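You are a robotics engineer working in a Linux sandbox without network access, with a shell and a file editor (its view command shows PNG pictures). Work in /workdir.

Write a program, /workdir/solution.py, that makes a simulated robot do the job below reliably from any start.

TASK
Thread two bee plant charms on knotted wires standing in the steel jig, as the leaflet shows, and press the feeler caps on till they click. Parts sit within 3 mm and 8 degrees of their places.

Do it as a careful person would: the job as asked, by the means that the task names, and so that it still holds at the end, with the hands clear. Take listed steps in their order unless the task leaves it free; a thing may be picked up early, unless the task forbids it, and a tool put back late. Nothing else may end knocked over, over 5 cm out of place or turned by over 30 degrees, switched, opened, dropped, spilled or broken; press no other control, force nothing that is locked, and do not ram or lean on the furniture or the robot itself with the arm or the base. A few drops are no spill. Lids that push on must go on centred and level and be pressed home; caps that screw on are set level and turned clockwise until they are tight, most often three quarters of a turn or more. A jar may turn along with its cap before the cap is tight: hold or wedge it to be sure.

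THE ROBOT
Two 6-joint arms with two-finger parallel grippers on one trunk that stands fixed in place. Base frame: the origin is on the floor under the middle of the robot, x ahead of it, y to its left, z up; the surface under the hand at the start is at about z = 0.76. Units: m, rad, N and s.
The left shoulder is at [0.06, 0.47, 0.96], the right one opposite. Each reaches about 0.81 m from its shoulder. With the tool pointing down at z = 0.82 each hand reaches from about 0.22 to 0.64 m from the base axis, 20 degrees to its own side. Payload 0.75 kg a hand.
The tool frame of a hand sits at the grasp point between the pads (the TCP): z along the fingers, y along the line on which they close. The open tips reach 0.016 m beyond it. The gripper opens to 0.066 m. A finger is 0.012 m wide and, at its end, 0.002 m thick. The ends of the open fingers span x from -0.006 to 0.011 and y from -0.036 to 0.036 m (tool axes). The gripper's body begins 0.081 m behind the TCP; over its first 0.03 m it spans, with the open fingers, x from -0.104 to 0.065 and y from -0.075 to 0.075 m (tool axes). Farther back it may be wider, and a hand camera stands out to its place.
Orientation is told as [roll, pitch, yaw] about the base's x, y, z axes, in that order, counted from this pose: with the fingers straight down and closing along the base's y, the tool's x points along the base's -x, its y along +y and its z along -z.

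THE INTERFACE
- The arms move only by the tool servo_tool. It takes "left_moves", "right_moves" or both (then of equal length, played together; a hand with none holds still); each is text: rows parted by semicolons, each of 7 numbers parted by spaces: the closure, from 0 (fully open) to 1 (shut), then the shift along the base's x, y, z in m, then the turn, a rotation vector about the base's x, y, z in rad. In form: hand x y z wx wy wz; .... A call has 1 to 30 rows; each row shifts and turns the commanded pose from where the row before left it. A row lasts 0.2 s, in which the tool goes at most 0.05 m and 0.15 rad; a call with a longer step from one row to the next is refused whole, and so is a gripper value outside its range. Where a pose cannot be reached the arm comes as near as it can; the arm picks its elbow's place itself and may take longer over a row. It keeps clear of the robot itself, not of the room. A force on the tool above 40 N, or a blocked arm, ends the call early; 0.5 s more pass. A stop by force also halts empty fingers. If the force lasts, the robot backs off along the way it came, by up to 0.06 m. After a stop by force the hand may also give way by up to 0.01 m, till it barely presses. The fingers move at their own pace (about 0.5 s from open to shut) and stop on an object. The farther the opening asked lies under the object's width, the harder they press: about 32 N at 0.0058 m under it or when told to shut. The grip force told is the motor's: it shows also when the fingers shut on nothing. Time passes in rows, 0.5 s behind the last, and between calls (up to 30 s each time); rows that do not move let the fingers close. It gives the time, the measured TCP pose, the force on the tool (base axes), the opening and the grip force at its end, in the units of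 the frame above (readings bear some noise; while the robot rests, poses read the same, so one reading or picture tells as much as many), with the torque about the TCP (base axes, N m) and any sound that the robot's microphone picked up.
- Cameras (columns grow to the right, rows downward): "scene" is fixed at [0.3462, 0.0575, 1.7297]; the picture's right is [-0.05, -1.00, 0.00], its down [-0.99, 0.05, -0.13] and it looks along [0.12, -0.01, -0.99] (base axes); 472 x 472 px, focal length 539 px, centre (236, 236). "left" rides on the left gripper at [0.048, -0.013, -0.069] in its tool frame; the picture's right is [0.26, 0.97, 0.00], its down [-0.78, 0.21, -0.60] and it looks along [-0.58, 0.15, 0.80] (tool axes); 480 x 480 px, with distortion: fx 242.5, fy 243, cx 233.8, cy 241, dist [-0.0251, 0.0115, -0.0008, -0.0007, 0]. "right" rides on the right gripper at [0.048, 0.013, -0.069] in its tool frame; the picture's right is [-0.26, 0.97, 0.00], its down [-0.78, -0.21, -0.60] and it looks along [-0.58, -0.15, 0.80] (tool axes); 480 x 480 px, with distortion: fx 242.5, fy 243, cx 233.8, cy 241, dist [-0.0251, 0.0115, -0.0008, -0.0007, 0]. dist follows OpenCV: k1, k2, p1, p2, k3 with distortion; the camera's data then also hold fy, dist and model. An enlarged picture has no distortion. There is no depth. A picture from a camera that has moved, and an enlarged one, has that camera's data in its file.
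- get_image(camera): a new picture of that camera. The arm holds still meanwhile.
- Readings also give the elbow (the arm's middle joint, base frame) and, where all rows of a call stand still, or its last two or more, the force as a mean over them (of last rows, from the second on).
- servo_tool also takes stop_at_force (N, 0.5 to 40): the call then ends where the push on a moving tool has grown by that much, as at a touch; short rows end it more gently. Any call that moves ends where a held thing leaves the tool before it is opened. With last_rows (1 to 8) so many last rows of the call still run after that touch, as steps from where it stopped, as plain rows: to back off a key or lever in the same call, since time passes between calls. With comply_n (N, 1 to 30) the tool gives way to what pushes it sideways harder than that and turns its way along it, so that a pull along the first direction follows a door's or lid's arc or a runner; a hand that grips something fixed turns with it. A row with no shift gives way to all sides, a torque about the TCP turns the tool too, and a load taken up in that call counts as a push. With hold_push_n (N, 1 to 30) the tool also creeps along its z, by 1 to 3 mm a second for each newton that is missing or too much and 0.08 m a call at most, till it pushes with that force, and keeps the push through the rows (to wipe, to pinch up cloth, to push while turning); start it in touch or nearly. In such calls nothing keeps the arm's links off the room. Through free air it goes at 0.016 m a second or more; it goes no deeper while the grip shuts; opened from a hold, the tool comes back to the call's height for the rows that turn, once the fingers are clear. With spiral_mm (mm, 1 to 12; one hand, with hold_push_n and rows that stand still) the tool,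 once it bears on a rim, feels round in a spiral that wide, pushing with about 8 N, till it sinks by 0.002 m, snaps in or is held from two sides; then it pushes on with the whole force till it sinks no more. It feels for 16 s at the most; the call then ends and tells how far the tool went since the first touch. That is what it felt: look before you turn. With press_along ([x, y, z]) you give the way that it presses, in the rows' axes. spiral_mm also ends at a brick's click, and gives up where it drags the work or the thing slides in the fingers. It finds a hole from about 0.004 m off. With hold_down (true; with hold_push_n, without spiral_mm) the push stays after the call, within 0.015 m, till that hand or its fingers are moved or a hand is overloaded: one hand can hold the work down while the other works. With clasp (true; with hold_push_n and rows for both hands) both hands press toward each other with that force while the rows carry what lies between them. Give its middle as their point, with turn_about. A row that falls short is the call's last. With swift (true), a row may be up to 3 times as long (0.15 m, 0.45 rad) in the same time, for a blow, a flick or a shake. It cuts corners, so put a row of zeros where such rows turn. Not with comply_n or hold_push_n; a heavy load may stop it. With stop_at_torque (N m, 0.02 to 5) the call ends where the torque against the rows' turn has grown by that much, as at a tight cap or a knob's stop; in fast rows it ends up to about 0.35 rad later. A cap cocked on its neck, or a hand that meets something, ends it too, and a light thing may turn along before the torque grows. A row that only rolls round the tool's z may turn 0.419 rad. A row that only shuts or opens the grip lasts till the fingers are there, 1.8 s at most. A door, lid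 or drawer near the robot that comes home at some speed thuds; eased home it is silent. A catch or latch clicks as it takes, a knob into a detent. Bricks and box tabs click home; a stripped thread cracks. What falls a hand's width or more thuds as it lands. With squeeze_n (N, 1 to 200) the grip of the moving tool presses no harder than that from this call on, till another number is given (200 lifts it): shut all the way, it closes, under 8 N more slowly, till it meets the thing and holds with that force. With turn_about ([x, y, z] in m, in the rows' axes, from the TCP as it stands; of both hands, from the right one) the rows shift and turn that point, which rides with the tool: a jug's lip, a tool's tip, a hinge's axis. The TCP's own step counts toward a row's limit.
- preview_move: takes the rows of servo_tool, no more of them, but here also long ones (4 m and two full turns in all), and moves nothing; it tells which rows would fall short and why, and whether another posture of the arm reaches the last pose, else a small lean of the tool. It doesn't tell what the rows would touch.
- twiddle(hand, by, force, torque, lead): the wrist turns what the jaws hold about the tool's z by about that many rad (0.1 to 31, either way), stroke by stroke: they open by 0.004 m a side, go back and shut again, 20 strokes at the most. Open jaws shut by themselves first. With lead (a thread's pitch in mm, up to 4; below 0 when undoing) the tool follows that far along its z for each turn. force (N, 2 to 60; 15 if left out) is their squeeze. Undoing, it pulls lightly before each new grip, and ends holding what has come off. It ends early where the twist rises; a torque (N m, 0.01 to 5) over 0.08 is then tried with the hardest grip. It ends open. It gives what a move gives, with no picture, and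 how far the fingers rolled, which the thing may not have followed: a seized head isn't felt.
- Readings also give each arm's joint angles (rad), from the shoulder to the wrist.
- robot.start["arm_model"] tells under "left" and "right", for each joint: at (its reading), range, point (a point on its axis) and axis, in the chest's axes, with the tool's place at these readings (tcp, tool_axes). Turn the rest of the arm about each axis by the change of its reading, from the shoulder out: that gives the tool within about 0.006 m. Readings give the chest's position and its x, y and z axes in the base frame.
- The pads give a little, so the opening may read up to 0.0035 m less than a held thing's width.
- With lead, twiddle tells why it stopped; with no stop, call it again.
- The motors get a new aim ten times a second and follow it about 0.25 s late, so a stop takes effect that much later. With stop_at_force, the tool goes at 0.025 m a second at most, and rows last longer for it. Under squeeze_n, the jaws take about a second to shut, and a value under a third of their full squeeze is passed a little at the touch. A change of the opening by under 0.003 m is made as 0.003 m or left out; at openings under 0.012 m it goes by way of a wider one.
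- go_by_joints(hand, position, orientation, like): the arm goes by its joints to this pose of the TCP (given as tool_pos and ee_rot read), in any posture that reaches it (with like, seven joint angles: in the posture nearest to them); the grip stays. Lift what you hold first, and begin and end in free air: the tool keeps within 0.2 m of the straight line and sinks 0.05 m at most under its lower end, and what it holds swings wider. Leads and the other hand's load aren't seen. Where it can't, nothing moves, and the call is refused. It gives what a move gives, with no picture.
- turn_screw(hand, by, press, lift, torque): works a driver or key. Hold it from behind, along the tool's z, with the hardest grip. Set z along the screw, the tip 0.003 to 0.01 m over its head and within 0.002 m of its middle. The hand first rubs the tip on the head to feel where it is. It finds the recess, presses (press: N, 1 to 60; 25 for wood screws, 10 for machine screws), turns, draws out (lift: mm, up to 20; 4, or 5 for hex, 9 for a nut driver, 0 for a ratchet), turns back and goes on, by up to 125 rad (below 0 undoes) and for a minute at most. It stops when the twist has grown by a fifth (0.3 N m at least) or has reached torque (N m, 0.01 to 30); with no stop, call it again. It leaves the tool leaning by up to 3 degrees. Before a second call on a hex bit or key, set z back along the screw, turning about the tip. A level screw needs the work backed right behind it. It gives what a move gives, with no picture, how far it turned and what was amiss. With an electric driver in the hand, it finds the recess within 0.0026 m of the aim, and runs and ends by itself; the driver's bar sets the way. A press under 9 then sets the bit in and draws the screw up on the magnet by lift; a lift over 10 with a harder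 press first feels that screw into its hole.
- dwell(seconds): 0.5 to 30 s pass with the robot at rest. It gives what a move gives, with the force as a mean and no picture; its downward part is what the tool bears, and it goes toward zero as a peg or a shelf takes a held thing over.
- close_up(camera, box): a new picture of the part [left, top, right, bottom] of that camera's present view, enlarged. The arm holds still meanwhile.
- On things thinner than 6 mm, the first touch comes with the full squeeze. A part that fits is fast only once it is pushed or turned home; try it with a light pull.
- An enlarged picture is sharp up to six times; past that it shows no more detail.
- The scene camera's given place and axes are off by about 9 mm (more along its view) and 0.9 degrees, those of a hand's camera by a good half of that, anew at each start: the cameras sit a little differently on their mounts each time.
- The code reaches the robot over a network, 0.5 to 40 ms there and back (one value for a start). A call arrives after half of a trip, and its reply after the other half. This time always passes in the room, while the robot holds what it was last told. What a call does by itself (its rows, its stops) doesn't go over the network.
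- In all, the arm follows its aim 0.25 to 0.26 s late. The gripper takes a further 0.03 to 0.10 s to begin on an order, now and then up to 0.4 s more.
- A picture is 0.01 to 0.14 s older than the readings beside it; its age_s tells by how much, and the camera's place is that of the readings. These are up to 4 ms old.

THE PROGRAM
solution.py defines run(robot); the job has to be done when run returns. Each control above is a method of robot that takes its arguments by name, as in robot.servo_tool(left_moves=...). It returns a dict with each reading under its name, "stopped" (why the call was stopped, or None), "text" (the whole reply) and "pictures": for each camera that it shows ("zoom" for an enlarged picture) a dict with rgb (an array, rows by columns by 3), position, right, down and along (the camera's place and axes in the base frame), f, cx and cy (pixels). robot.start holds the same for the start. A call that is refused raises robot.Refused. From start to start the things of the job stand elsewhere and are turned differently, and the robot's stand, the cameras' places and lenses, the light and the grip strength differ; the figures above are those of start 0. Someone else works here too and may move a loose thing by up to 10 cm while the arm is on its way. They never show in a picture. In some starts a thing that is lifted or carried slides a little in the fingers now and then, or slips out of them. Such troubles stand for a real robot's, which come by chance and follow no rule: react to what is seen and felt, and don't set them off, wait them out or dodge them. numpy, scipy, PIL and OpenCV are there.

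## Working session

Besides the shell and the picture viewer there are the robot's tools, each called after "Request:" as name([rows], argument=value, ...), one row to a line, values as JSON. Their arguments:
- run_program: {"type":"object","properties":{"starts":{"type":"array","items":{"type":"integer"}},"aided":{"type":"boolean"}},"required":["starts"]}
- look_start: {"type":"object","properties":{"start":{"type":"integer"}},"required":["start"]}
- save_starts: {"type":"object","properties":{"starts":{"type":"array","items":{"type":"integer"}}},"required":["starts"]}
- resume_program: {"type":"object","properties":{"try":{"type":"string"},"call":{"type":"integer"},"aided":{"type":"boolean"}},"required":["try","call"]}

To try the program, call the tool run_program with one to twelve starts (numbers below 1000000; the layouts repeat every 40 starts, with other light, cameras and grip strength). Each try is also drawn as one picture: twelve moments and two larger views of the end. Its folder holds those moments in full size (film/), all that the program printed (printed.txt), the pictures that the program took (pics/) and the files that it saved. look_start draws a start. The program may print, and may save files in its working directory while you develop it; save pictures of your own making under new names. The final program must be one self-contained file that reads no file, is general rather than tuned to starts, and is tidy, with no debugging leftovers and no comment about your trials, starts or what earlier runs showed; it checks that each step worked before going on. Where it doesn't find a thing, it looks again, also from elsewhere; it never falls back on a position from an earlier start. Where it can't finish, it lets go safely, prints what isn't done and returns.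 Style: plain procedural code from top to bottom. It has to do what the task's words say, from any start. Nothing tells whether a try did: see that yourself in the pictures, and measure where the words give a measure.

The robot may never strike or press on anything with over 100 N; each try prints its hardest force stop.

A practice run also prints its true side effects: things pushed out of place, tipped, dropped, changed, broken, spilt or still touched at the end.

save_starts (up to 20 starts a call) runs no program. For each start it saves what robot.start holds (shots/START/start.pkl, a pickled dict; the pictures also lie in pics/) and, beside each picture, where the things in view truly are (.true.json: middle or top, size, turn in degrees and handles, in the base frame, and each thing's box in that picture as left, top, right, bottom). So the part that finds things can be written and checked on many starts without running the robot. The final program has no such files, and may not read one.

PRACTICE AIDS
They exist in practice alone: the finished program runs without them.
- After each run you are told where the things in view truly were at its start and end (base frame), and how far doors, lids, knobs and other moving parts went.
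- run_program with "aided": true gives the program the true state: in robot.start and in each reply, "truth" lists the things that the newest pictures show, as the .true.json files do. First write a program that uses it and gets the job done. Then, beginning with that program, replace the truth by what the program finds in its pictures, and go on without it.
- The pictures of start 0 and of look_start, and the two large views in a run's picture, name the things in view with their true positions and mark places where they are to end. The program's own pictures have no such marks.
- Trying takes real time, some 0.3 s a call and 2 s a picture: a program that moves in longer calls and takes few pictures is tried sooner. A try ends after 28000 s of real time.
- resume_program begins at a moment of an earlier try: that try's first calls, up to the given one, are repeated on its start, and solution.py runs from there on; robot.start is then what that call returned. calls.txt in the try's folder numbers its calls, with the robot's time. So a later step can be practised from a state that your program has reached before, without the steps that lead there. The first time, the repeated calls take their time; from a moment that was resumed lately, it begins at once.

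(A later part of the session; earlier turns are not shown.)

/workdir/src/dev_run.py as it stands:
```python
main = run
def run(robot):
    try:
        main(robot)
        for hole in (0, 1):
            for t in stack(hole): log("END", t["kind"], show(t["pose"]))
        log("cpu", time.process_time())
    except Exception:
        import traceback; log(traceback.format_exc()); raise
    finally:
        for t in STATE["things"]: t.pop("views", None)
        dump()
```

```bash
cd /workdir; grep -v "glide" runs/026_start3/log.txt | cut -c1-210 | sed -n '20,200p'
```

```text
 210.1 v30 candidate [-124.  126.    6.] [0.74 0.   0.36]
 230.5 v32 inspect head [-130.99  117.99    4.56] yaw -83.5 tilt 102.5 0.3 [0.34 0.25] -1 [-5.  0. -0.  4.  0.]
 246.8 v34 inspect wings [-131.01  118.7     6.82] yaw 156.4 tilt 0.6 0.75 [0.67 0.81] 157 [28.  0. 17.  2. 10. 20. 17. 33. 30.]
 246.8 v34 candidate [  18.  -138.    16.1] [0.55 0.   0.39]
 272.2 v36 inspect head [  17.31 -137.36   16.32] yaw 51.0 tilt 0.9 0.84 [0.83 0.83] 128 [42.  0. 24. 35. 26.]
 272.2 v36 candidate [-108.  -48.    6.] [0.59 0.   0.1 ]
 281.8 v38 inspect wings [-105.39  -56.28    5.17] yaw -44.3 tilt 91.1 0.82 [0.77 0.85] 205 [28.  7.  7.  6.  4. 40. 39. 32. 41.]
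 281.8 v38 ===== wire 0 57
 318.2 v40   wire [ 52.65  96.96 133.12] yaw 0.0 tilt 1.2 [0.79 0.77] 126
 318.2 v40 inspect wire [ 52.65  96.96 133.12] yaw 0.0 tilt 1.2 0.79 [0.79 0.77] 126 [113.  13.]
 332.6 v42   wire [ 52.36 -96.51 133.33] yaw -0.0 tilt 1.3 [0.78 0.75] 110
 332.6 v42 inspect wire [ 52.36 -96.51 133.33] yaw -0.0 tilt 1.3 0.77 [0.78 0.75] 110 [102.   8.]
 332.6 v42 options [(0.1, 'left', array([53., 97.]), 0), (0.4, 'left', array([53., 97.]), 1), (0.1, 'right', array([ 52., -97.]), 0), (0.1, 'right', array([ 52., -97.]), 1)]
 332.6 v42 grasp wire left [ 52.65  96.96 133.12] yaw 0.0 tilt 1.2 width 5 open 14 cost 0.0 tool z [ 0.62 -0.01 -0.78] x [-0.78 -0.01 -0.62]
 339.8 v42 KEYS {'right_mean force': [2.78, 1.44, 0.69], 'left_mean force': [0.76, -0.52, -0.63]}
 343.2 v43   refit wire [ 51.87  96.6  133.5 ] yaw 0.0 tilt 1.2 [ 0.1   0.    0.   -0.78 -0.36  0.37] [0.76] 29
 350.8 v44   refit wire [ 52.12  96.32 133.84] yaw 0.0 tilt 1.2 [ 0.03 -0.05  0.   -0.55 -0.39  0.72] [0.78] 41
 356.6 v44   at grip [ 0.37 -0.02 -0.54] [-4.6, 5.9, 0.8]
 358.6 v44   shut 4.2 15.5
 381.1 v45   aligned [-0.55  0.51  0.32] 0.74 83
 387.4 v46   aligned [ 0.18  0.35 -0.66] 0.61 57
 387.4 v47   refit wire [-67.68  60.7  270.77] yaw -105.0 tilt 5.2 [-0.19  1.07 -0.09  1.12  0.17  0.27] [0.81 0.83 0.77] 200
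 387.4 v47   studied [-67.68  60.7  270.77] yaw -105.0 tilt 5.2 [ 0.79 -0.47 -0.6   0.16  1.04 -0.5 ] [0.81 0.83 0.77] 200 [200.  -1.]
 387.4 v47 direct 0.05555555555555553
 387.4 v47 thread wire left 0 -72 tool z [ 0.19 -0.57 -0.8 ] x [-0.23  0.76 -0.6 ]
 387.4 v47 no way for right [13.5 13.5]
 404.1 v48   aligned [0.05 0.09 0.17] 0.67 82
 409.9 v49   aligned [0.28 0.5  0.4 ] 0.41 21
 409.9 v50   refit wire [-61.44  60.97 269.06] yaw -105.0 tilt 7.5 [ 0.21 -0.35  0.01 -0.47  0.16  0.24] [0.82 0.86 0.8 ] 171
 409.9 v50   studied [-61.44  60.97 269.06] yaw -105.0 tilt 7.5 [-0.22  0.3   0.17 -0.13 -0.51 -0.17] [0.82 0.86 0.8 ] 171 [171.  -0.]
 409.9 v50 direct 0.05555555555555553
 409.9 v50 thread wire left 0 -72 tool z [ 0.19 -0.58 -0.79] x [-0.24  0.76 -0.61]
 427.7 v52   aligned [ 0.32 -0.47 -0.77] 0.94 64
 427.7 v52   refit wire [  9.82  35.16 178.41] yaw -72.0 tilt 0.5 [-0.1  -0.48  0.   -0.6   0.06 -0.38] [0.75 0.79] 88
 427.7 v52   kept [0.73 0.78] 85 [-0.12 -0.05]
 427.7 v52   jig [10.33  0.11  0.72] yaw -0.1 tilt 0.0 [0.86 0.71] 291
 433.3 v54   aligned [ 0.2  -0.38 -0.63] 0.92 75
 433.3 v54   refit wire [ 10.31  35.06 165.57] yaw -72.0 tilt 0.9 [ 0.12 -0.51 -0.   -0.46 -0.65 -0.41] [0.75 0.77] 93
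 433.3 v54   kept [0.73 0.79] 91 [-0.24 -0.08]
 433.3 v54   jig [10.17  0.22  0.77] yaw 0.0 tilt 0.0 [0.86 0.72] 288
 438.7 v56   aligned [ 0.08 -0.26 -0.76] 0.82 78
 438.7 v56   refit wire [  9.35  34.3  155.37] yaw -72.1 tilt 0.7 [-0.01 -0.53 -0.   -0.4  -0.3  -0.2 ] [0.7  0.76] 85
 438.7 v56   kept [0.69 0.75] 82 [-0.3  -0.08]
 438.7 v56   jig [10.25  0.15  0.88] yaw 0.0 tilt 0.0 [0.84 0.72] 276
 438.7 v56   in [-0.45  0.24 -4.31] [-1.3, 1.2, 1.5]
 445.4 v56   home [ 10.29  34.15 136.07] yaw -72.2 tilt 0.3 [-1.1, 1.7, 2.8]
 446.5 v56   withdraw [-0.25  0.96  0.12] [ 2.97  2.98  3.19  4.2   6.43 10.08 15.   15.   15.  ]
 464.1 v58   wire [ 11.08  32.05 135.76] yaw 0.0 tilt 1.5 [0.79 0.77] 162
 464.1 v58 inspect wire [ 11.08  32.05 135.76] yaw 0.0 tilt 1.5 0.79 [0.79 0.77] 162 [156.   7.]
 464.1 v58 ===== wire 1 82
 464.1 v58 options [(0.1, 'right', array([ 52., -97.]), 1)]
 464.1 v58 grasp wire right [ 52.36 -96.51 133.33] yaw -0.0 tilt 1.3 width 5 open 14 cost 0.0 tool z [ 0.62  0.01 -0.78] x [-0.78  0.01 -0.62]
 471.1 v59   refit wire [ 53.64 -97.04 132.71] yaw -0.0 tilt 1.4 [ 0.07 -0.01  0.    1.28 -0.53 -0.63] [0.81] 61
 479.9 v60   refit wire [ 53.55 -96.99 132.76] yaw -0.0 tilt 1.3 [-0.03  0.01 -0.    1.24 -0.05 -0.54] [0.84] 63
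 484.6 v60   at grip [-0.61 -0.1   0.24] [-2.8, -2.8, 0.5]
 486.4 v60   shut 4.2 15.1
 506.4 v61   aligned [ 0.22 -1.08  1.43] 0.72 13
 522.5 v62   aligned [0.09 0.4  0.75] 0.89 88
 522.5 v63   refit wire [-65.38  42.3  276.8 ] yaw 69.7 tilt 8.2 [ 1.37  0.03 -0.09 -0.31 -1.32 -0.14] [0.8  0.83 0.83] 141
 522.5 v63   studied [-65.38  42.3  276.8 ] yaw 69.7 tilt 8.2 [-0.39 -1.28  0.28  1.09 -0.15 -0.8 ] [0.8  0.83 0.83] 141 [140.   1.]
 522.5 v63 direct 0.05555555555555553
 522.5 v63 thread wire right 1 0 tool z [ 0.59  0.   -0.81] x [-0.81 -0.01 -0.59]
 546.5 v65   aligned [ 0.97 -0.11  0.77] 0.93 59
 546.5 v65   refit wire [  9.83 -33.27 181.69] yaw -0.0 tilt 0.6 [-0.54 -0.03 -0.   -0.25  0.6   0.19] [0.81 0.82] 104
 546.5 v65   kept [0.8  0.82] 104 [-0.12  0.08]
 546.5 v65   jig [9.97 0.06 0.22] yaw -0.1 tilt 0.0 [0.89 0.91] 78
 552.1 v67   aligned [ 0.51 -0.14  0.65] 0.89 64
 552.1 v67   refit wire [  9.62 -35.52 164.71] yaw -0.2 tilt 0.7 [ 0.78 -0.02 -0.   -0.   -1.77  0.11] [0.76 0.82] 111
 552.1 v67   kept [0.8  0.82] 111 [0.1  0.01]
 552.1 v67   jig [10.06  0.11  0.27] yaw -0.0 tilt 0.0 [0.85 0.88] 227
 557.6 v69   aligned [ 0.46 -0.15  0.5 ] 0.79 70
 557.6 v69   refit wire [ 10.08 -32.94 154.56] yaw -0.2 tilt 1.0 [-0.55 -0.43  0.01 -0.2   0.55 -0.18] [0.78 0.8 ] 102
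 557.6 v69   kept [0.78 0.78] 100 [ 0.31 -0.15]
 557.6 v69   jig [ 9.9  -0.15  0.28] yaw -0.0 tilt 0.0 [0.83 0.87] 232
 557.6 v69   in [-0.44  0.73 -4.53] [-1.9, -1.8, 0.6]
 564.5 v69   home [  9.93 -34.5  136.39] yaw -0.4 tilt 0.4 [-0.2, -0.4, 1.7]
 565.6 v69   withdraw [-0.67 -0.    0.74] [ 3.28  3.25  4.1   5.39  5.97  7.87 11.14 15.   15.  ]
 591.0 v71   wire [  8.48 -34.66 135.34] yaw -0.0 tilt 0.9 [0.81 0.73] 123
 591.0 v71 inspect wire [  8.48 -34.66 135.34] yaw -0.0 tilt 0.9 0.78 [0.81 0.73] 123 [113.  10.]
 591.0 v71 ===== tail 0 92
 607.1 v73 inspect tail [-49.64 105.03  20.23] yaw 128.5 tilt 0.6 0.76 [0.77 0.73] 88 [29.  0. 24. 18. 17.]
 623.6 v75 inspect tail [ -50.09 -104.74   20.08] yaw -7.6 tilt 0.6 0.81 [0.84 0.75] 94 [39.  0. 21. 18. 16.]
 623.6 v75 options [(0.1, 'left', array([-50., 105.]), 0), (0.1, 'right', array([-50., 105.]), 1), (0.1, 'right', array([ -50., -105.]), 0), (0.1, 'right', array([ -50., -105.]), 1)]
 623.6 v75 grasp tail left [-49.64 105.03  20.23] yaw 128.5 tilt 0.6 width 12 open 21 cost 0.0 tool z [-0.21 -0.57 -0.8 ] x [ 0.3   0.74 -0.61]
 637.4 v76   refit tail [-49.57 104.88  20.04] yaw 128.5 tilt 0.2 [-0.1   0.73  0.    0.06 -0.15 -0.19] [0.81] 46
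 643.3 v77   refit tail [-49.37 104.95  20.21] yaw 128.5 tilt 1.0 [ 0.68  0.7  -0.    0.18 -0.11  0.02] [0.77] 38
 649.1 v77   at grip [ 0.    0.57 -0.73] [-0.2, -0.6, 1.4]
 650.4 v77   shut 10.6 14.2
 667.0 v78   aligned [-0.6   0.02 -0.46] 0.5 29
 670.8 v79   aligned [-0.39  0.53 -0.52] 0.85 69
 670.8 v80   refit tail [-70.24  51.96 203.04] yaw 36.5 tilt 109.7 [ 0.46 -1.12 -2.1   0.06 -0.27 -0.33] [0.81 0.82 0.87] 96
 670.8 v80   studied [-70.24  51.96 203.04] yaw 36.5 tilt 109.7 [-1.67  1.16  1.32 -0.24  0.19  0.3 ] [0.81 0.82 0.87] 96 [43. 19. 10. 13. 11.]
 670.8 v80 direct 0.05555555555555553
 670.8 v80 thread tail left 0 156 tool z [ 0.06 -0.63 -0.77] x [-0.08  0.77 -0.63]
 688.9 v82   aligned [ 0.27 -0.44 -0.5 ] 0.7 30
 688.9 v82   refit tail [ 10.72  33.19 160.29] yaw 155.9 tilt 1.5 [-0.7   1.18  0.02 -0.47  0.53  0.25] [0.83 0.77] 47
 688.9 v82   kept [0.82 0.57] 42 [-0.27 -0.04]
 688.9 v82   wire [ 10.12  32.17 135.28] yaw 0.0 tilt 1.6 [0.81 0.83] 46
 694.9 v84   aligned [ 0.13 -0.23 -0.63] 0.68 36
 694.9 v84   refit tail [  8.8   32.61 145.86] yaw 155.8 tilt 1.4 [-1.12  1.18  0.   -0.43  0.48  0.21] [0.83 0.59] 42
 694.9 v84   kept [0.81 0.42] 36 [0.23 0.26]
 694.9 v84   wire [ 10.21  32.01 135.32] yaw 0.0 tilt 1.4 [0.85 0.85] 64
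 705.9 v86   aligned [ 0.17 -0.4  -0.27] 0.64 37
 705.9 v86   refit tail [  9.21  32.34 135.75] yaw 155.5 tilt 2.5 [-1.69  1.27 -0.05 -0.44  0.46  0.15] [0.83 0.68] 42
 705.9 v86   kept [0.81 0.42] 36 [-0.01  0.33]
 705.9 v86   wire [  9.86  32.14 135.26] yaw 0.0 tilt 1.4 [0.84 0.85] 61
 705.9 v86   in [-0.1  -0.32 -4.66] [3.8, -2.6, 1.4]
 720.0 v86   home [ 9.26 34.25 86.06] yaw 155.3 tilt 2.3 [0.9, -0.2, 1.6]
 721.1 v86   withdraw [0.08 0.6  0.79] [ 6.22  7.51  8.04  8.42  9.26 10.06 12.13 15.   15.  ]
 743.3 v88 inspect tail [ 9.78 34.11 72.78] yaw -4.0 tilt 1.7 0.75 [0.77 0.72] 74 [35.  0. 15. 12. 12.]
 743.3 v88 ===== tail 1 104
 743.3 v88 options [(0.1, 'right', array([ -50., -105.]), 1)]
 743.3 v88 grasp tail right [ -50.09 -104.74   20.08] yaw -7.6 tilt 0.6 width 12 open 21 cost 0.0 tool z [ 0.61 -0.07 -0.79] x [-0.78  0.11 -0.61]
 751.3 v89   refit tail [ -49.94 -104.98   19.78] yaw -7.6 tilt 0.8 [ 0.19  0.6   0.01  0.15 -0.24 -0.29] [0.81] 47
 755.8 v90   refit tail [ -50.15 -104.81   19.87] yaw -7.6 tilt 1.7 [ 0.93 -0.31 -0.01  0.04  0.11 -0.15] [0.82] 43
 759.6 v90   at grip [0.78 0.66 0.29] [-1.5, -0.8, 1.0]
 761.0 v90   shut 11.0 13.0
 779.3 v91   aligned [-0.62 -0.43  0.03] 0.69 54
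 782.9 v92   aligned [ 1.71  1.15 -1.72] 0.28 -2
 782.9 v93   refit tail [-72.27  50.62 198.07] yaw 46.1 tilt 102.9 [-0.68 -0.92  2.44 -0.14  0.38 -0.52] [0.74 0.72 0.81] 88
 782.9 v93   studied [-72.27  50.62 198.07] yaw 46.1 tilt 102.9 [ 2.12  0.37 -1.62 -0.26 -0.28  0.55] [0.74 0.72 0.81] 88 [32. 23.  9. 16.  8.]
 782.9 v93 direct 0.05555555555555553
 782.9 v93 thread tail right 1 0 tool z [ 0.61  0.02 -0.79] x [-0.79  0.01 -0.61]
 802.2 v95   aligned [0.51 0.28 0.86] 0.61 19
 802.2 v95   refit tail [  8.93 -34.97 158.69] yaw -0.3 tilt 1.6 [ 0.35  0.74  0.   -0.32  0.35  0.14] [0.85 0.82] 62
 802.2 v95   kept [0.84 0.8 ] 61 [-0.13  0.06]
 802.2 v95   wire [  7.52 -34.59 135.04] yaw -0.0 tilt 1.5 [0.84 0.72] 39
 808.9 v97   aligned [0.4  0.17 0.72] 0.73 24
 808.9 v97   refit tail [  7.42 -34.24 146.54] yaw 0.4 tilt 0.6 [-0.59  0.4   0.   -0.59  0.42  0.25] [0.83 0.86] 63
 808.9 v97   kept [0.82 0.82] 60 [-0.34  0.02]
 808.9 v97   wire [  7.67 -34.45 135.01] yaw -0.0 tilt 1.3 [0.86 0.75] 54
 816.2 v99   aligned [0.8  0.2  1.04] 0.92 32
 816.2 v99   refit tail [  7.19 -34.52 134.34] yaw 0.3 tilt 1.1 [ 0.98  0.62 -0.   -0.46  0.36  0.2 ] [0.86 0.9 ] 65
 816.2 v99   kept [0.84 0.9 ] 59 [-0.57 -0.03]
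 816.2 v99   wire [  7.5  -34.36 135.27] yaw -0.0 tilt 1.3 [0.86 0.8 ] 55
 816.2 v99   in [ 0.16 -0.52 -6.13] [-0.5, 0.4, 0.9]
 827.1 v99   home [  9.06 -34.26  85.75] yaw 0.6 tilt 0.4 [-0.4, -0.7, 2.5]
 828.2 v99   withdraw [-0.6  -0.04  0.8 ] [ 8.31  8.18  8.58  8.54  8.69  9.56 11.15 13.73 15.  ]
 850.2 v101 inspect tail [  9.48 -34.83  72.56] yaw 0.6 tilt 0.6 0.74 [0.68 0.77] 69 [32.  0. 15. 11. 11.]
 850.2 v101 ===== body 0 111
 850.2 v101 options [(0.3, 'left', array([-101.,  115.]), 0), (0.6, 'left', array([-101.,  115.]), 1), (0.1, 'right', array([ -10., -186.]), 0), (0.1, 'right', array([ -10., -186.]), 1)]
 850.2 v101 grasp body right [  -9.96 -185.74   21.74] yaw -8.2 tilt 1.1 width 14 open 23 cost 0.0 tool z [ 0.7  -0.11 -0.71] x [-0.7   0.09 -0.71]
 860.0 v102   refit body [ -10.03 -185.96   21.89] yaw -8.2 tilt 0.4 [ 0.86 -0.35  0.01 -0.07 -0.22  0.15] [0.78] 76
 864.3 v103   refit body [  -9.89 -186.07   21.22] yaw -8.2 tilt 0.1 [ 0.2   0.26 -0.    0.06 -0.09 -0.62] [0.79] 71
 868.3 v103   at grip [ 0.86  0.55 -0.59] [-1.7, -1.8, 1.7]
 869.6 v103   shut 13.299999999999999 14.5
 887.0 v104   aligned [-0.65 -0.15 -0.41] 0.71 53
 895.1 v105   aligned [ 1.71  0.19 -0.26] 0.39 10
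 895.1 v106   refit body [-71.22  51.03 199.65] yaw 60.5 tilt 105.3 [ 0.15 -0.41  1.61 -0.33  0.16 -0.45] [0.84 0.55 0.81] 178
 895.1 v106   studied [-71.22  51.03 199.65] yaw 60.5 tilt 105.3 [ 1.13  0.49 -1.13 -0.19 -0.39  0.38] [0.84 0.55 0.81] 178 [43. 22. 28. 22. 30. 23.  9.]
 895.1 v106 direct 0.05555555555555553
 895.1 v106 thread body right 1 0 tool z [ 0.71  0.01 -0.7 ] x [-0.7   0.02 -0.71]
 916.2 v108   aligned [0.37 0.1  0.8 ] 0.9 41
 916.2 v108   refit body [  8.27 -33.6  165.9 ] yaw -0.3 tilt 1.1 [ 0.87 -0.64 -0.01  0.05  0.41  0.07] [0.83 0.84] 99
 916.2 v108   kept [0.79 0.84] 97 [-0.23  0.23]
 916.2 v108   wire [  7.38 -34.49 134.91] yaw -0.0 tilt 1.3 [0.84 0.75] 46
 923.2 v110   aligned [0.39 0.02 0.8 ] 0.91 53
 923.2 v110   refit body [  7.95 -34.29 152.28] yaw -0.1 tilt 1.0 [ 1.14 -0.5   0.    0.13  0.41  0.03] [0.84 0.81] 91
 923.2 v110   kept [0.81 0.82] 89 [-0.22  0.24]
 923.2 v110   wire [  7.47 -34.8  134.97] yaw -0.0 tilt 1.1 [0.84 0.75] 60
 928.0 v112   aligned [ 0.18 -0.06  0.87] 0.89 47
 928.0 v112   refit body [  8.62 -33.87 142.05] yaw -0.0 tilt 0.7 [ 0.99 -0.68  0.    0.21  0.37  0.01] [0.83 0.79] 87
 928.0 v112   kept [0.81 0.77] 85 [-0.21  0.31]
 928.0 v112   wire [  7.92 -33.26 135.27] yaw 0.0 tilt 1.3 [0.81 0.78] 59
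 928.0 v112   in [ 0.41 -1.04 -4.22] [1.8, 1.4, 1.0]
 939.4 v112   home [  9.67 -34.54 101.82] yaw -0.1 tilt 0.4 [0.2, 0.1, 1.9]
 940.5 v112   withdraw [-0.1   0.02  0.99] [3.57 4.3  5.87 7.86 9.38 9.34 9.34 9.33 9.92]
 960.3 v114 inspect body [  9.47 -33.31  88.44] yaw -3.1 tilt 1.3 0.77 [0.79 0.73] 126 [ 7. 19. 26. 23. 39.  0. 12.]
 960.3 v114 ===== body 1 123
 960.3 v114 options [(0.3, 'left', array([-101.,  115.]), 0)]
 960.3 v114 grasp body left [-100.86  114.83    7.09] yaw 11.6 tilt 84.5 width 14 open 23 cost 0.1 tool z [ 0.16  0.03 -0.99] x [0.97 0.2  0.16]
 975.6 v115   refit body [-100.67  115.15    5.93] yaw 11.6 tilt 85.1 [ 0.13 -0.57  0.18  0.19  0.33 -1.16] [0.85] 74
 979.7 v116   refit body [-100.34  115.06    6.45] yaw 11.7 tilt 83.9 [-0.26  1.11 -0.34  0.13 -0.27 -0.46] [0.83] 72
 984.5 v116   at grip [-0.04 -0.31  0.12] [-1.2, 0.7, 1.7]
 985.9 v116   shut 12.5 14.4
1010.1 v117   aligned [-0.31  0.13  0.26] 0.8 69
1014.0 v118   aligned [0.11 0.48 0.46] 0.9 78
1014.0 v119   refit body [-70.37  52.04 202.5 ] yaw 133.0 tilt 107.3 [-0.95  0.22 -0.42 -0.22 -0.3   0.2 ] [0.8  0.83 0.87] 197
1014.0 v119   studied [-70.37  52.04 202.5 ] yaw 133.0 tilt 107.3 [ 0.03  1.06 -0.12  0.42  0.04 -0.01] [0.8  0.83 0.87] 197 [57. 33. 34. 21. 19. 33.  0.]
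1014.0 v119 direct 0.20336806062936658
1014.0 v119 thread body left 0 96 tool z [ 0.1  -0.96 -0.26] x [-0.02  0.26 -0.96]
```

```bash
cd /workdir; grep -v "glide" runs/026_start3/log.txt | cut -c1-210 | sed -n '201,260p'; ls -la --time-style=full-iso runs/026_start3/ | head -8; echo; grep -v "glide\|aligned" runs/026_start10/log.txt | cut -c1-190 | grep -n "" | grep "=====\|LOST\|SLID\|  in \|HEMM\|no way\|blocked\|STOP\|TEXT\|inspect\|lay\|fell\|cpu" | sed -n '9,100p'
```

```text
1033.4 v121   aligned [-0.07  0.31 -0.27] 0.87 63
1033.4 v121   refit body [ 11.23  32.45 165.86] yaw 95.6 tilt 0.7 [-0.1  -0.38 -0.   -0.2   0.35 -0.09] [0.85 0.86] 105
1033.4 v121   kept [0.86 0.85] 106 [ 0.26 -0.48]
1033.4 v121   wire [  8.81  28.26 135.11] yaw 0.0 tilt 3.5 [0.77 0.  ] 32
1039.0 v123   aligned [-0.05  0.23 -0.84] 0.84 54
1039.0 v123   refit body [  9.52  28.16 153.5 ] yaw 95.8 tilt 0.5 [-0.08 -0.41  0.   -0.12  0.16 -0.03] [0.86 0.84] 95
1039.0 v123   kept [0.87 0.82] 95 [ 0.24 -0.1 ]
1039.0 v123   wire [  9.48  27.17 135.03] yaw 0.0 tilt 4.0 [0.77 0.  ] 47
1045.6 v125   aligned [-0.23  0.41 -1.3 ] 0.68 27
1045.6 v125   refit body [ 10.18  27.93 140.86] yaw 96.0 tilt 0.4 [-0.21  0.1   0.   -0.09  0.08  0.02] [0.78 0.86] 80
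1045.6 v125   kept [0.79 0.85] 79 [0.35 0.33]
1045.6 v125   wire [ 10.8   24.92 134.84] yaw -0.0 tilt 5.3 [0.76 0.  ] 45
1045.6 v125   in [-0.55  2.9  -5.01] [-2.4, 1.3, 1.6]
1062.6 v127   aligned [-0.06  0.26 -0.6 ] 0.79 49
1062.6 v127   refit body [ 10.02  25.08 152.65] yaw 96.0 tilt 1.4 [-0.12 -0.54  0.   -0.18  0.18 -0.02] [0.85 0.85] 93
1062.6 v127   kept [0.85 0.85] 94 [ 0.31 -0.2 ]
1062.6 v127   wire [ 11.45  21.   134.39] yaw 0.0 tilt 7.3 [0.75 0.  ] 51
1070.8 v129   aligned [-0.13  0.2  -1.06] 0.81 37
1070.8 v129   refit body [ 11.34  21.15 140.42] yaw 95.9 tilt 0.6 [-0.1   0.53 -0.01 -0.08  0.26 -0.06] [0.72 0.87] 78
1070.8 v129   kept [0.73 0.86] 78 [ 0.37 -0.02]
1070.8 v129   wire [ 12.84  18.78 134.07] yaw 0.1 tilt 8.6 [0.76 0.  ] 54
1070.8 v129   in [-1.27  1.97 -4.6 ] [0.2, 0.7, 0.2]
1086.1 v131   aligned [-0.08  0.38 -0.59] 0.83 53
1086.1 v131   refit body [ 12.18  19.56 148.95] yaw 96.0 tilt 0.4 [-0.13 -0.53 -0.   -0.22  0.41 -0.07] [0.85 0.84] 92
1086.1 v131   kept [0.86 0.84] 94 [ 0.47 -0.23]
1086.1 v131   wire [ 13.36  15.03 133.49] yaw 0.2 tilt 10.6 [0.78 0.07] 63
1094.4 v133   aligned [-0.09  0.18 -0.73] 0.86 48
1094.4 v133   refit body [ 13.07  15.64 140.39] yaw 96.0 tilt 0.2 [-0.    0.17 -0.   -0.15  0.36 -0.08] [0.73 0.87] 79
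1094.4 v133   kept [0.73 0.86] 79 [ 0.47 -0.05]
1094.4 v133   wire [ 14.74  12.87 132.96] yaw 0.4 tilt 11.9 [0.75 0.  ] 62
1094.4 v133   in [-1.44  2.22 -3.51] [-0.8, 1.0, 1.3]
1108.7 v135   aligned [-0.03  0.23 -0.53] 0.82 39
1108.7 v135   refit body [ 14.25  13.71 149.98] yaw 95.9 tilt 0.8 [-0.18 -0.73 -0.   -0.23  0.38 -0.05] [0.83 0.84] 92
1108.7 v135   kept [0.86 0.83] 93 [ 0.44 -0.2 ]
1108.7 v135   wire [ 15.29   9.04 132.1 ] yaw 0.7 tilt 13.9 [0.78 0.05] 73
1116.9 v137   aligned [-0.1   0.25 -0.85] 0.86 49
1116.9 v137   refit body [ 13.99  13.36 139.7 ] yaw 95.8 tilt 0.1 [ 0.04  0.35  0.   -0.15  0.4  -0.1 ] [0.68 0.87] 75
1116.9 v137   kept [0.7  0.85] 75 [ 0.48 -0.11]
1116.9 v137   wire [ 14.97  10.52 132.43] yaw 0.7 tilt 13.2 [0.77 0.  ] 70
1116.9 v137   in [-0.73  2.23 -3.67] [-1.6, 0.9, 1.2]
1147.0 v138   aligned [0.08 0.11 0.27] 0.81 68
1154.5 v139   aligned [ 0.78  0.12 -0.88] 0.3 0
1154.5 v140   refit body [-71.27  51.12 204.36] yaw 108.1 tilt 119.0 [ 0.81 -0.21  0.27  0.33 -0.17 -0.39] [0.85 0.82 0.87] 191
1154.5 v140   studied [-71.27  51.12 204.36] yaw 108.1 tilt 119.0 [-0.02 -0.87  0.05 -0.3  -0.2   0.4 ] [0.85 0.82 0.87] 191 [61. 34. 28. 20. 12. 36.  0.]
1154.5 v140 direct 0.14449730122186527
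1154.5 v140 thread body left 0 96 tool z [ 0.1  -0.96 -0.28] x [-0.03  0.28 -0.96]
1187.9 v142   aligned [-0.5   1.03  0.37] 0.73 24
1187.9 v142   refit body [ 16.58  10.96 164.33] yaw 95.8 tilt 1.8 [ 1.66 -0.86  0.01  0.13  0.28 -0.2 ] [0.86 0.84] 102
1187.9 v142   kept [0.85 0.83] 100 [-0.63 -0.21]
1187.9 v142   wire [ 14.53   7.53 131.94] yaw 1.0 tilt 15.0 [0.82 0.15] 66
1187.9 v144   aligned [-0.17  0.74 -0.76] 0.54 15
1187.9 v144   refit body [ 16.4   11.01 164.74] yaw 95.7 tilt 2.8 [-1.79 -1.37  0.01 -0.05  0.32  0.2 ] [0.87 0.82] 98
1187.9 v144   kept [0.85 0.72] 91 [ 1.01 -0.21]
1187.9 v144   wire [ 15.47   4.23 131.1 ] yaw 1.0 tilt 16.5 [0.83 0.18] 69
1214.0 v144 END wire [ 14.92  10.73 132.47] yaw 0.9 tilt 13.1
1214.0 v144 END tail [12.07 24.46 72.18] yaw -2.8 tilt 13.1
1214.0 v144 END wire [  7.92 -33.26 135.27] yaw 0.0 tilt 1.4
1214.0 v144 END tail [  9.04 -34.34  73.39] yaw 0.7 tilt 1.4
1214.0 v144 END body [  9.47 -33.31  88.44] yaw -3.1 tilt 1.3
1214.0 v144 cpu 153.513639919
total 48316
drwxr-xr-x  4 agent agent     4096 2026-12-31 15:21:48.687950252 +0000 .
drwxr-xr-x 57 agent agent     4096 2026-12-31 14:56:32.623886307 +0000 ..
-rw-r--r--  1 agent agent    15172 1970-01-01 00:00:00.000000000 +0000 calls.txt
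-rw-r--r--  1 agent agent 48025034 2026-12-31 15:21:05.083948413 +0000 dump.pkl
drwxr-xr-x  2 agent agent     4096 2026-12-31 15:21:48.623950250 +0000 film
-rw-r--r--  1 agent agent  1219651 1970-01-01 00:00:00.000000000 +0000 film.png
-rw-r--r--  1 agent agent    41644 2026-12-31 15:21:05.064048265 +0000 log.txt

26: 262.2 v34 ===== wire 0 49
28: 288.1 v36 inspect wire [ 51.54  97.47 133.8 ] yaw 0.0 tilt 1.6 0.77 [0.73 0.8 ] 102 [90. 12.]
30: 302.5 v38 inspect wire [ 54.56 -96.78 133.22] yaw 0.0 tilt 1.2 0.8 [0.82 0.78] 121 [109.  11.]
47: 391.4 v47   SLID
51: 397.0 v49   SLID
53: 397.0 v49   in [-0.06  0.13 -5.12] [2.8, -2.4, 0.8]
57: 421.7 v51 inspect wire [ 13.26  35.72 137.16] yaw -0.1 tilt 1.1 0.67 [0.72 0.47] 112 [109.   3.]
59: 443.6 v53 inspect wire [ 13.94  37.01 137.05] yaw -0.1 tilt 2.2 0.51 [0.57 0.46] 70 [69.  1.]
61: 452.3 v55 inspect wire [  9.3   37.82 136.95] yaw -0.1 tilt 1.3 0.56 [0.46 0.71] 83 [79.  4.]
63: 471.4 v57 inspect wire [ 10.48  39.56 136.88] yaw -0.1 tilt 2.1 0.77 [0.72 0.8 ] 90 [82.  8.]
64: 471.4 v57 ===== wire 1 73
67: 475.6 v57 STOPPED right stopped in row 5 (right hand): the held thing left the tool; the commanded pose is now the measured one
69: 475.6 v57 fell short right [ 0.69  0.81  1.02  0.3   0.99 -1.83] [ 0.77  0.65  1.42 -0.52  0.76  0.45] clock: 475.6
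99: 569.1 v70   in [-0.97 -0.45 -5.98] [-2.2, -2.6, 0.8]
103: 600.4 v72 inspect wire [  2.53 -42.37 135.42] yaw -0.6 tilt 1.5 0.8 [0.82 0.76] 104 [94. 11.]
104: 600.4 v72 ===== tail 0 85
105: 614.7 v74 inspect tail [-50.01 105.28  19.73] yaw 2.0 tilt 0.5 0.76 [0.77 0.73] 85 [34.  0. 18. 18. 15.]
106: 628.4 v76 inspect tail [ -50.05 -104.76   19.88] yaw 78.5 tilt 1.1 0.83 [0.86 0.77] 107 [43.  0. 24. 22. 18.]
129: 726.0 v84   SLID
144: 794.5 v93 lay down [-50.   62.   15.1] yaw 0.0 tilt 0.0 1.2
147: 826.2 v95 inspect tail [-50.22  62.04  15.56] yaw -10.3 tilt 0.5 0.77 [0.71 0.81] 88 [33.  0. 21. 20. 14.]
167: 903.4 v106   in [-0.15  0.68 -4.13] [-0.4, -0.2, 1.5]
170: 936.6 v108 inspect tail [  4.69 -41.27  72.81] yaw -0.9 tilt 0.8 0.75 [0.79 0.69] 67 [33.  0. 14.  9. 11.]
171: 936.6 v108 ===== tail 1 115
200:1050.7 v120 no way for right [13.5  12.99]
207:1079.1 v124 lay down [-50.   62.   15.1] yaw 0.0 tilt 0.0 0.1
210:1103.4 v126 inspect tail [-52.59  63.41  15.6 ] yaw 11.6 tilt 0.6 0.75 [0.71 0.78] 91 [36.  0. 18. 21. 16.]
246:1236.8 v143   SLID
248:1251.0 v143 lay down [-128.  110.    5.] yaw 0.0 tilt 0.0 0.3
251:1285.5 v145 inspect tail [-128.8   108.17    5.22] yaw 91.8 tilt 0.7 0.79 [0.77 0.8 ] 101 [40.  0. 22. 23. 17.]
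265:1365.7 v152   SLID
273:1376.0 v156   in [ 0.73 -0.33 -6.22] [1.0, -0.9, -0.1]
276:1407.8 v158 inspect tail [ 8.08 33.86 75.74] yaw 1.2 tilt 163.3 0.49 [0.63 0.31] 30 [ 7.  6. 10.  1.  7.]
277:1422.1 v160 inspect tail [-0.69 31.72 72.64] yaw 2.6 tilt 173.5 0.42 [0.44 0.38] 16 [5. 7. 0. 2. 2.]
278:1447.3 v162 inspect tail [10.5  22.99 75.65] yaw 0.3 tilt 4.7 0.31 [0.17 0.47] 1 [-4.  0.  5. -2.  2.]
279:1464.7 v164 inspect tail [10.56 30.45 71.21] yaw -7.9 tilt 165.9 0.38 [0.52 0.17] 11 [2. 6. 0. 2. 2.]
281:1549.0 v174 inspect tail [106.82  48.28   6.81] yaw 179.8 tilt 178.5 0.73 [0.67 0.76] 67 [39. 16.  0.  9.  3.]
283:1562.2 v176 inspect tail [107.76  46.7    4.44] yaw 2.7 tilt 40.2 0.61 [0.58 0.63] 62 [29.  0. 11. 16.  7.]
285:1580.6 v178 inspect tail [106.96  46.54   5.44] yaw -174.6 tilt 176.5 0.66 [0.65 0.65] 56 [31. 13.  0.  9.  4.]
286:1601.6 v180 inspect tail [107.    45.6    5.84] yaw 167.4 tilt 176.8 0.72 [0.66 0.78] 61 [27. 21.  0. 10.  3.]
288:1615.6 v182 inspect tail [107.35  46.95   6.11] yaw -170.5 tilt 176.2 0.75 [0.76 0.71] 66 [36. 16.  0. 11.  4.]
290:1633.7 v184 inspect tail [106.18  49.26   6.79] yaw -174.4 tilt 177.2 0.6 [0.75 0.42] 45 [25. 11.  0.  7.  3.]
291:1656.4 v186 inspect tail [107.88  45.48   5.84] yaw -175.8 tilt 173.9 0.73 [0.69 0.75] 65 [33. 18.  0. 10.  4.]
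293:1668.0 v188 inspect tail [107.01  45.6    2.48] yaw 7.1 tilt 4.0 0.59 [0.57 0.6 ] 57 [30.  0.  8. 14.  5.]
294:1688.2 v190 inspect tail [108.76  46.61   3.51] yaw 177.7 tilt 39.7 0.6 [0.61 0.57] 51 [27.  0.  6. 12.  5.]
295:1706.4 v192 inspect tail [ 9.22 33.44 69.65] yaw -0.8 tilt 176.1 0.47 [0.53 0.4 ] 21 [5. 8. 0. 6. 2.]
296:1719.2 v194 inspect tail [10.05 26.85 75.95] yaw 0.3 tilt 174.5 0.37 [0.29 0.45] 10 [ 3. -5.  3.  5.  5.]
298:1781.3 v202 inspect tail [107.14  47.53   6.22] yaw 177.4 tilt 177.7 0.78 [0.76 0.78] 65 [35. 18.  0.  8.  3.]
300:1795.3 v204 inspect tail [107.43  47.24   5.9 ] yaw -179.8 tilt 178.3 0.72 [0.69 0.74] 66 [32. 18.  0. 10.  6.]
302:1807.8 v206 inspect tail [107.13  47.29   6.38] yaw 179.9 tilt 177.8 0.76 [0.77 0.74] 64 [32. 20.  0.  9.  3.]
304:1819.5 v208 inspect tail [107.35  46.54   6.34] yaw -179.9 tilt 178.9 0.72 [0.74 0.68] 64 [36. 15.  0. 10.  3.]
309:1824.6 v208 cpu 191.675624021
```

```bash
cd /workdir; ls; wc -l src/*; cat build.sh; ls runs | tail -5
```

```text
__pycache__
build.sh
dev
pics
runs
shots
solution.py
src
start0
   324 src/10_base.py
   155 src/15_room.py
   284 src/20_camera.py
   139 src/25_shapes.py
   245 src/30_fit.py
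   213 src/35_survey.py
   178 src/40_grips.py
   243 src/50_handle.py
   178 src/55_thread.py
   170 src/60_run.py
    31 src/dev_hooks.py
    12 src/dev_run.py
  2172 total
#!/bin/bash
# build.sh exp.py : dev build with hooks ; build.sh : dev build of whole ; build.sh final : stripped
cd /workdir
if [ "$1" = final ]; then cat src/[0-9]*.py | grep -v '#DEV$' > solution.py
elif [ -n "$1" ]; then cat src/[0-9]*.py src/dev_hooks.py "$@" > solution.py
else cat src/[0-9]*.py src/dev_hooks.py src/dev_run.py > solution.py; fi
cat src/[0-9]*.py src/dev_hooks.py > dev/lib.py
python -m py_compile solution.py
025_start5
025_start6
025_start9
026_start10
026_start3
```

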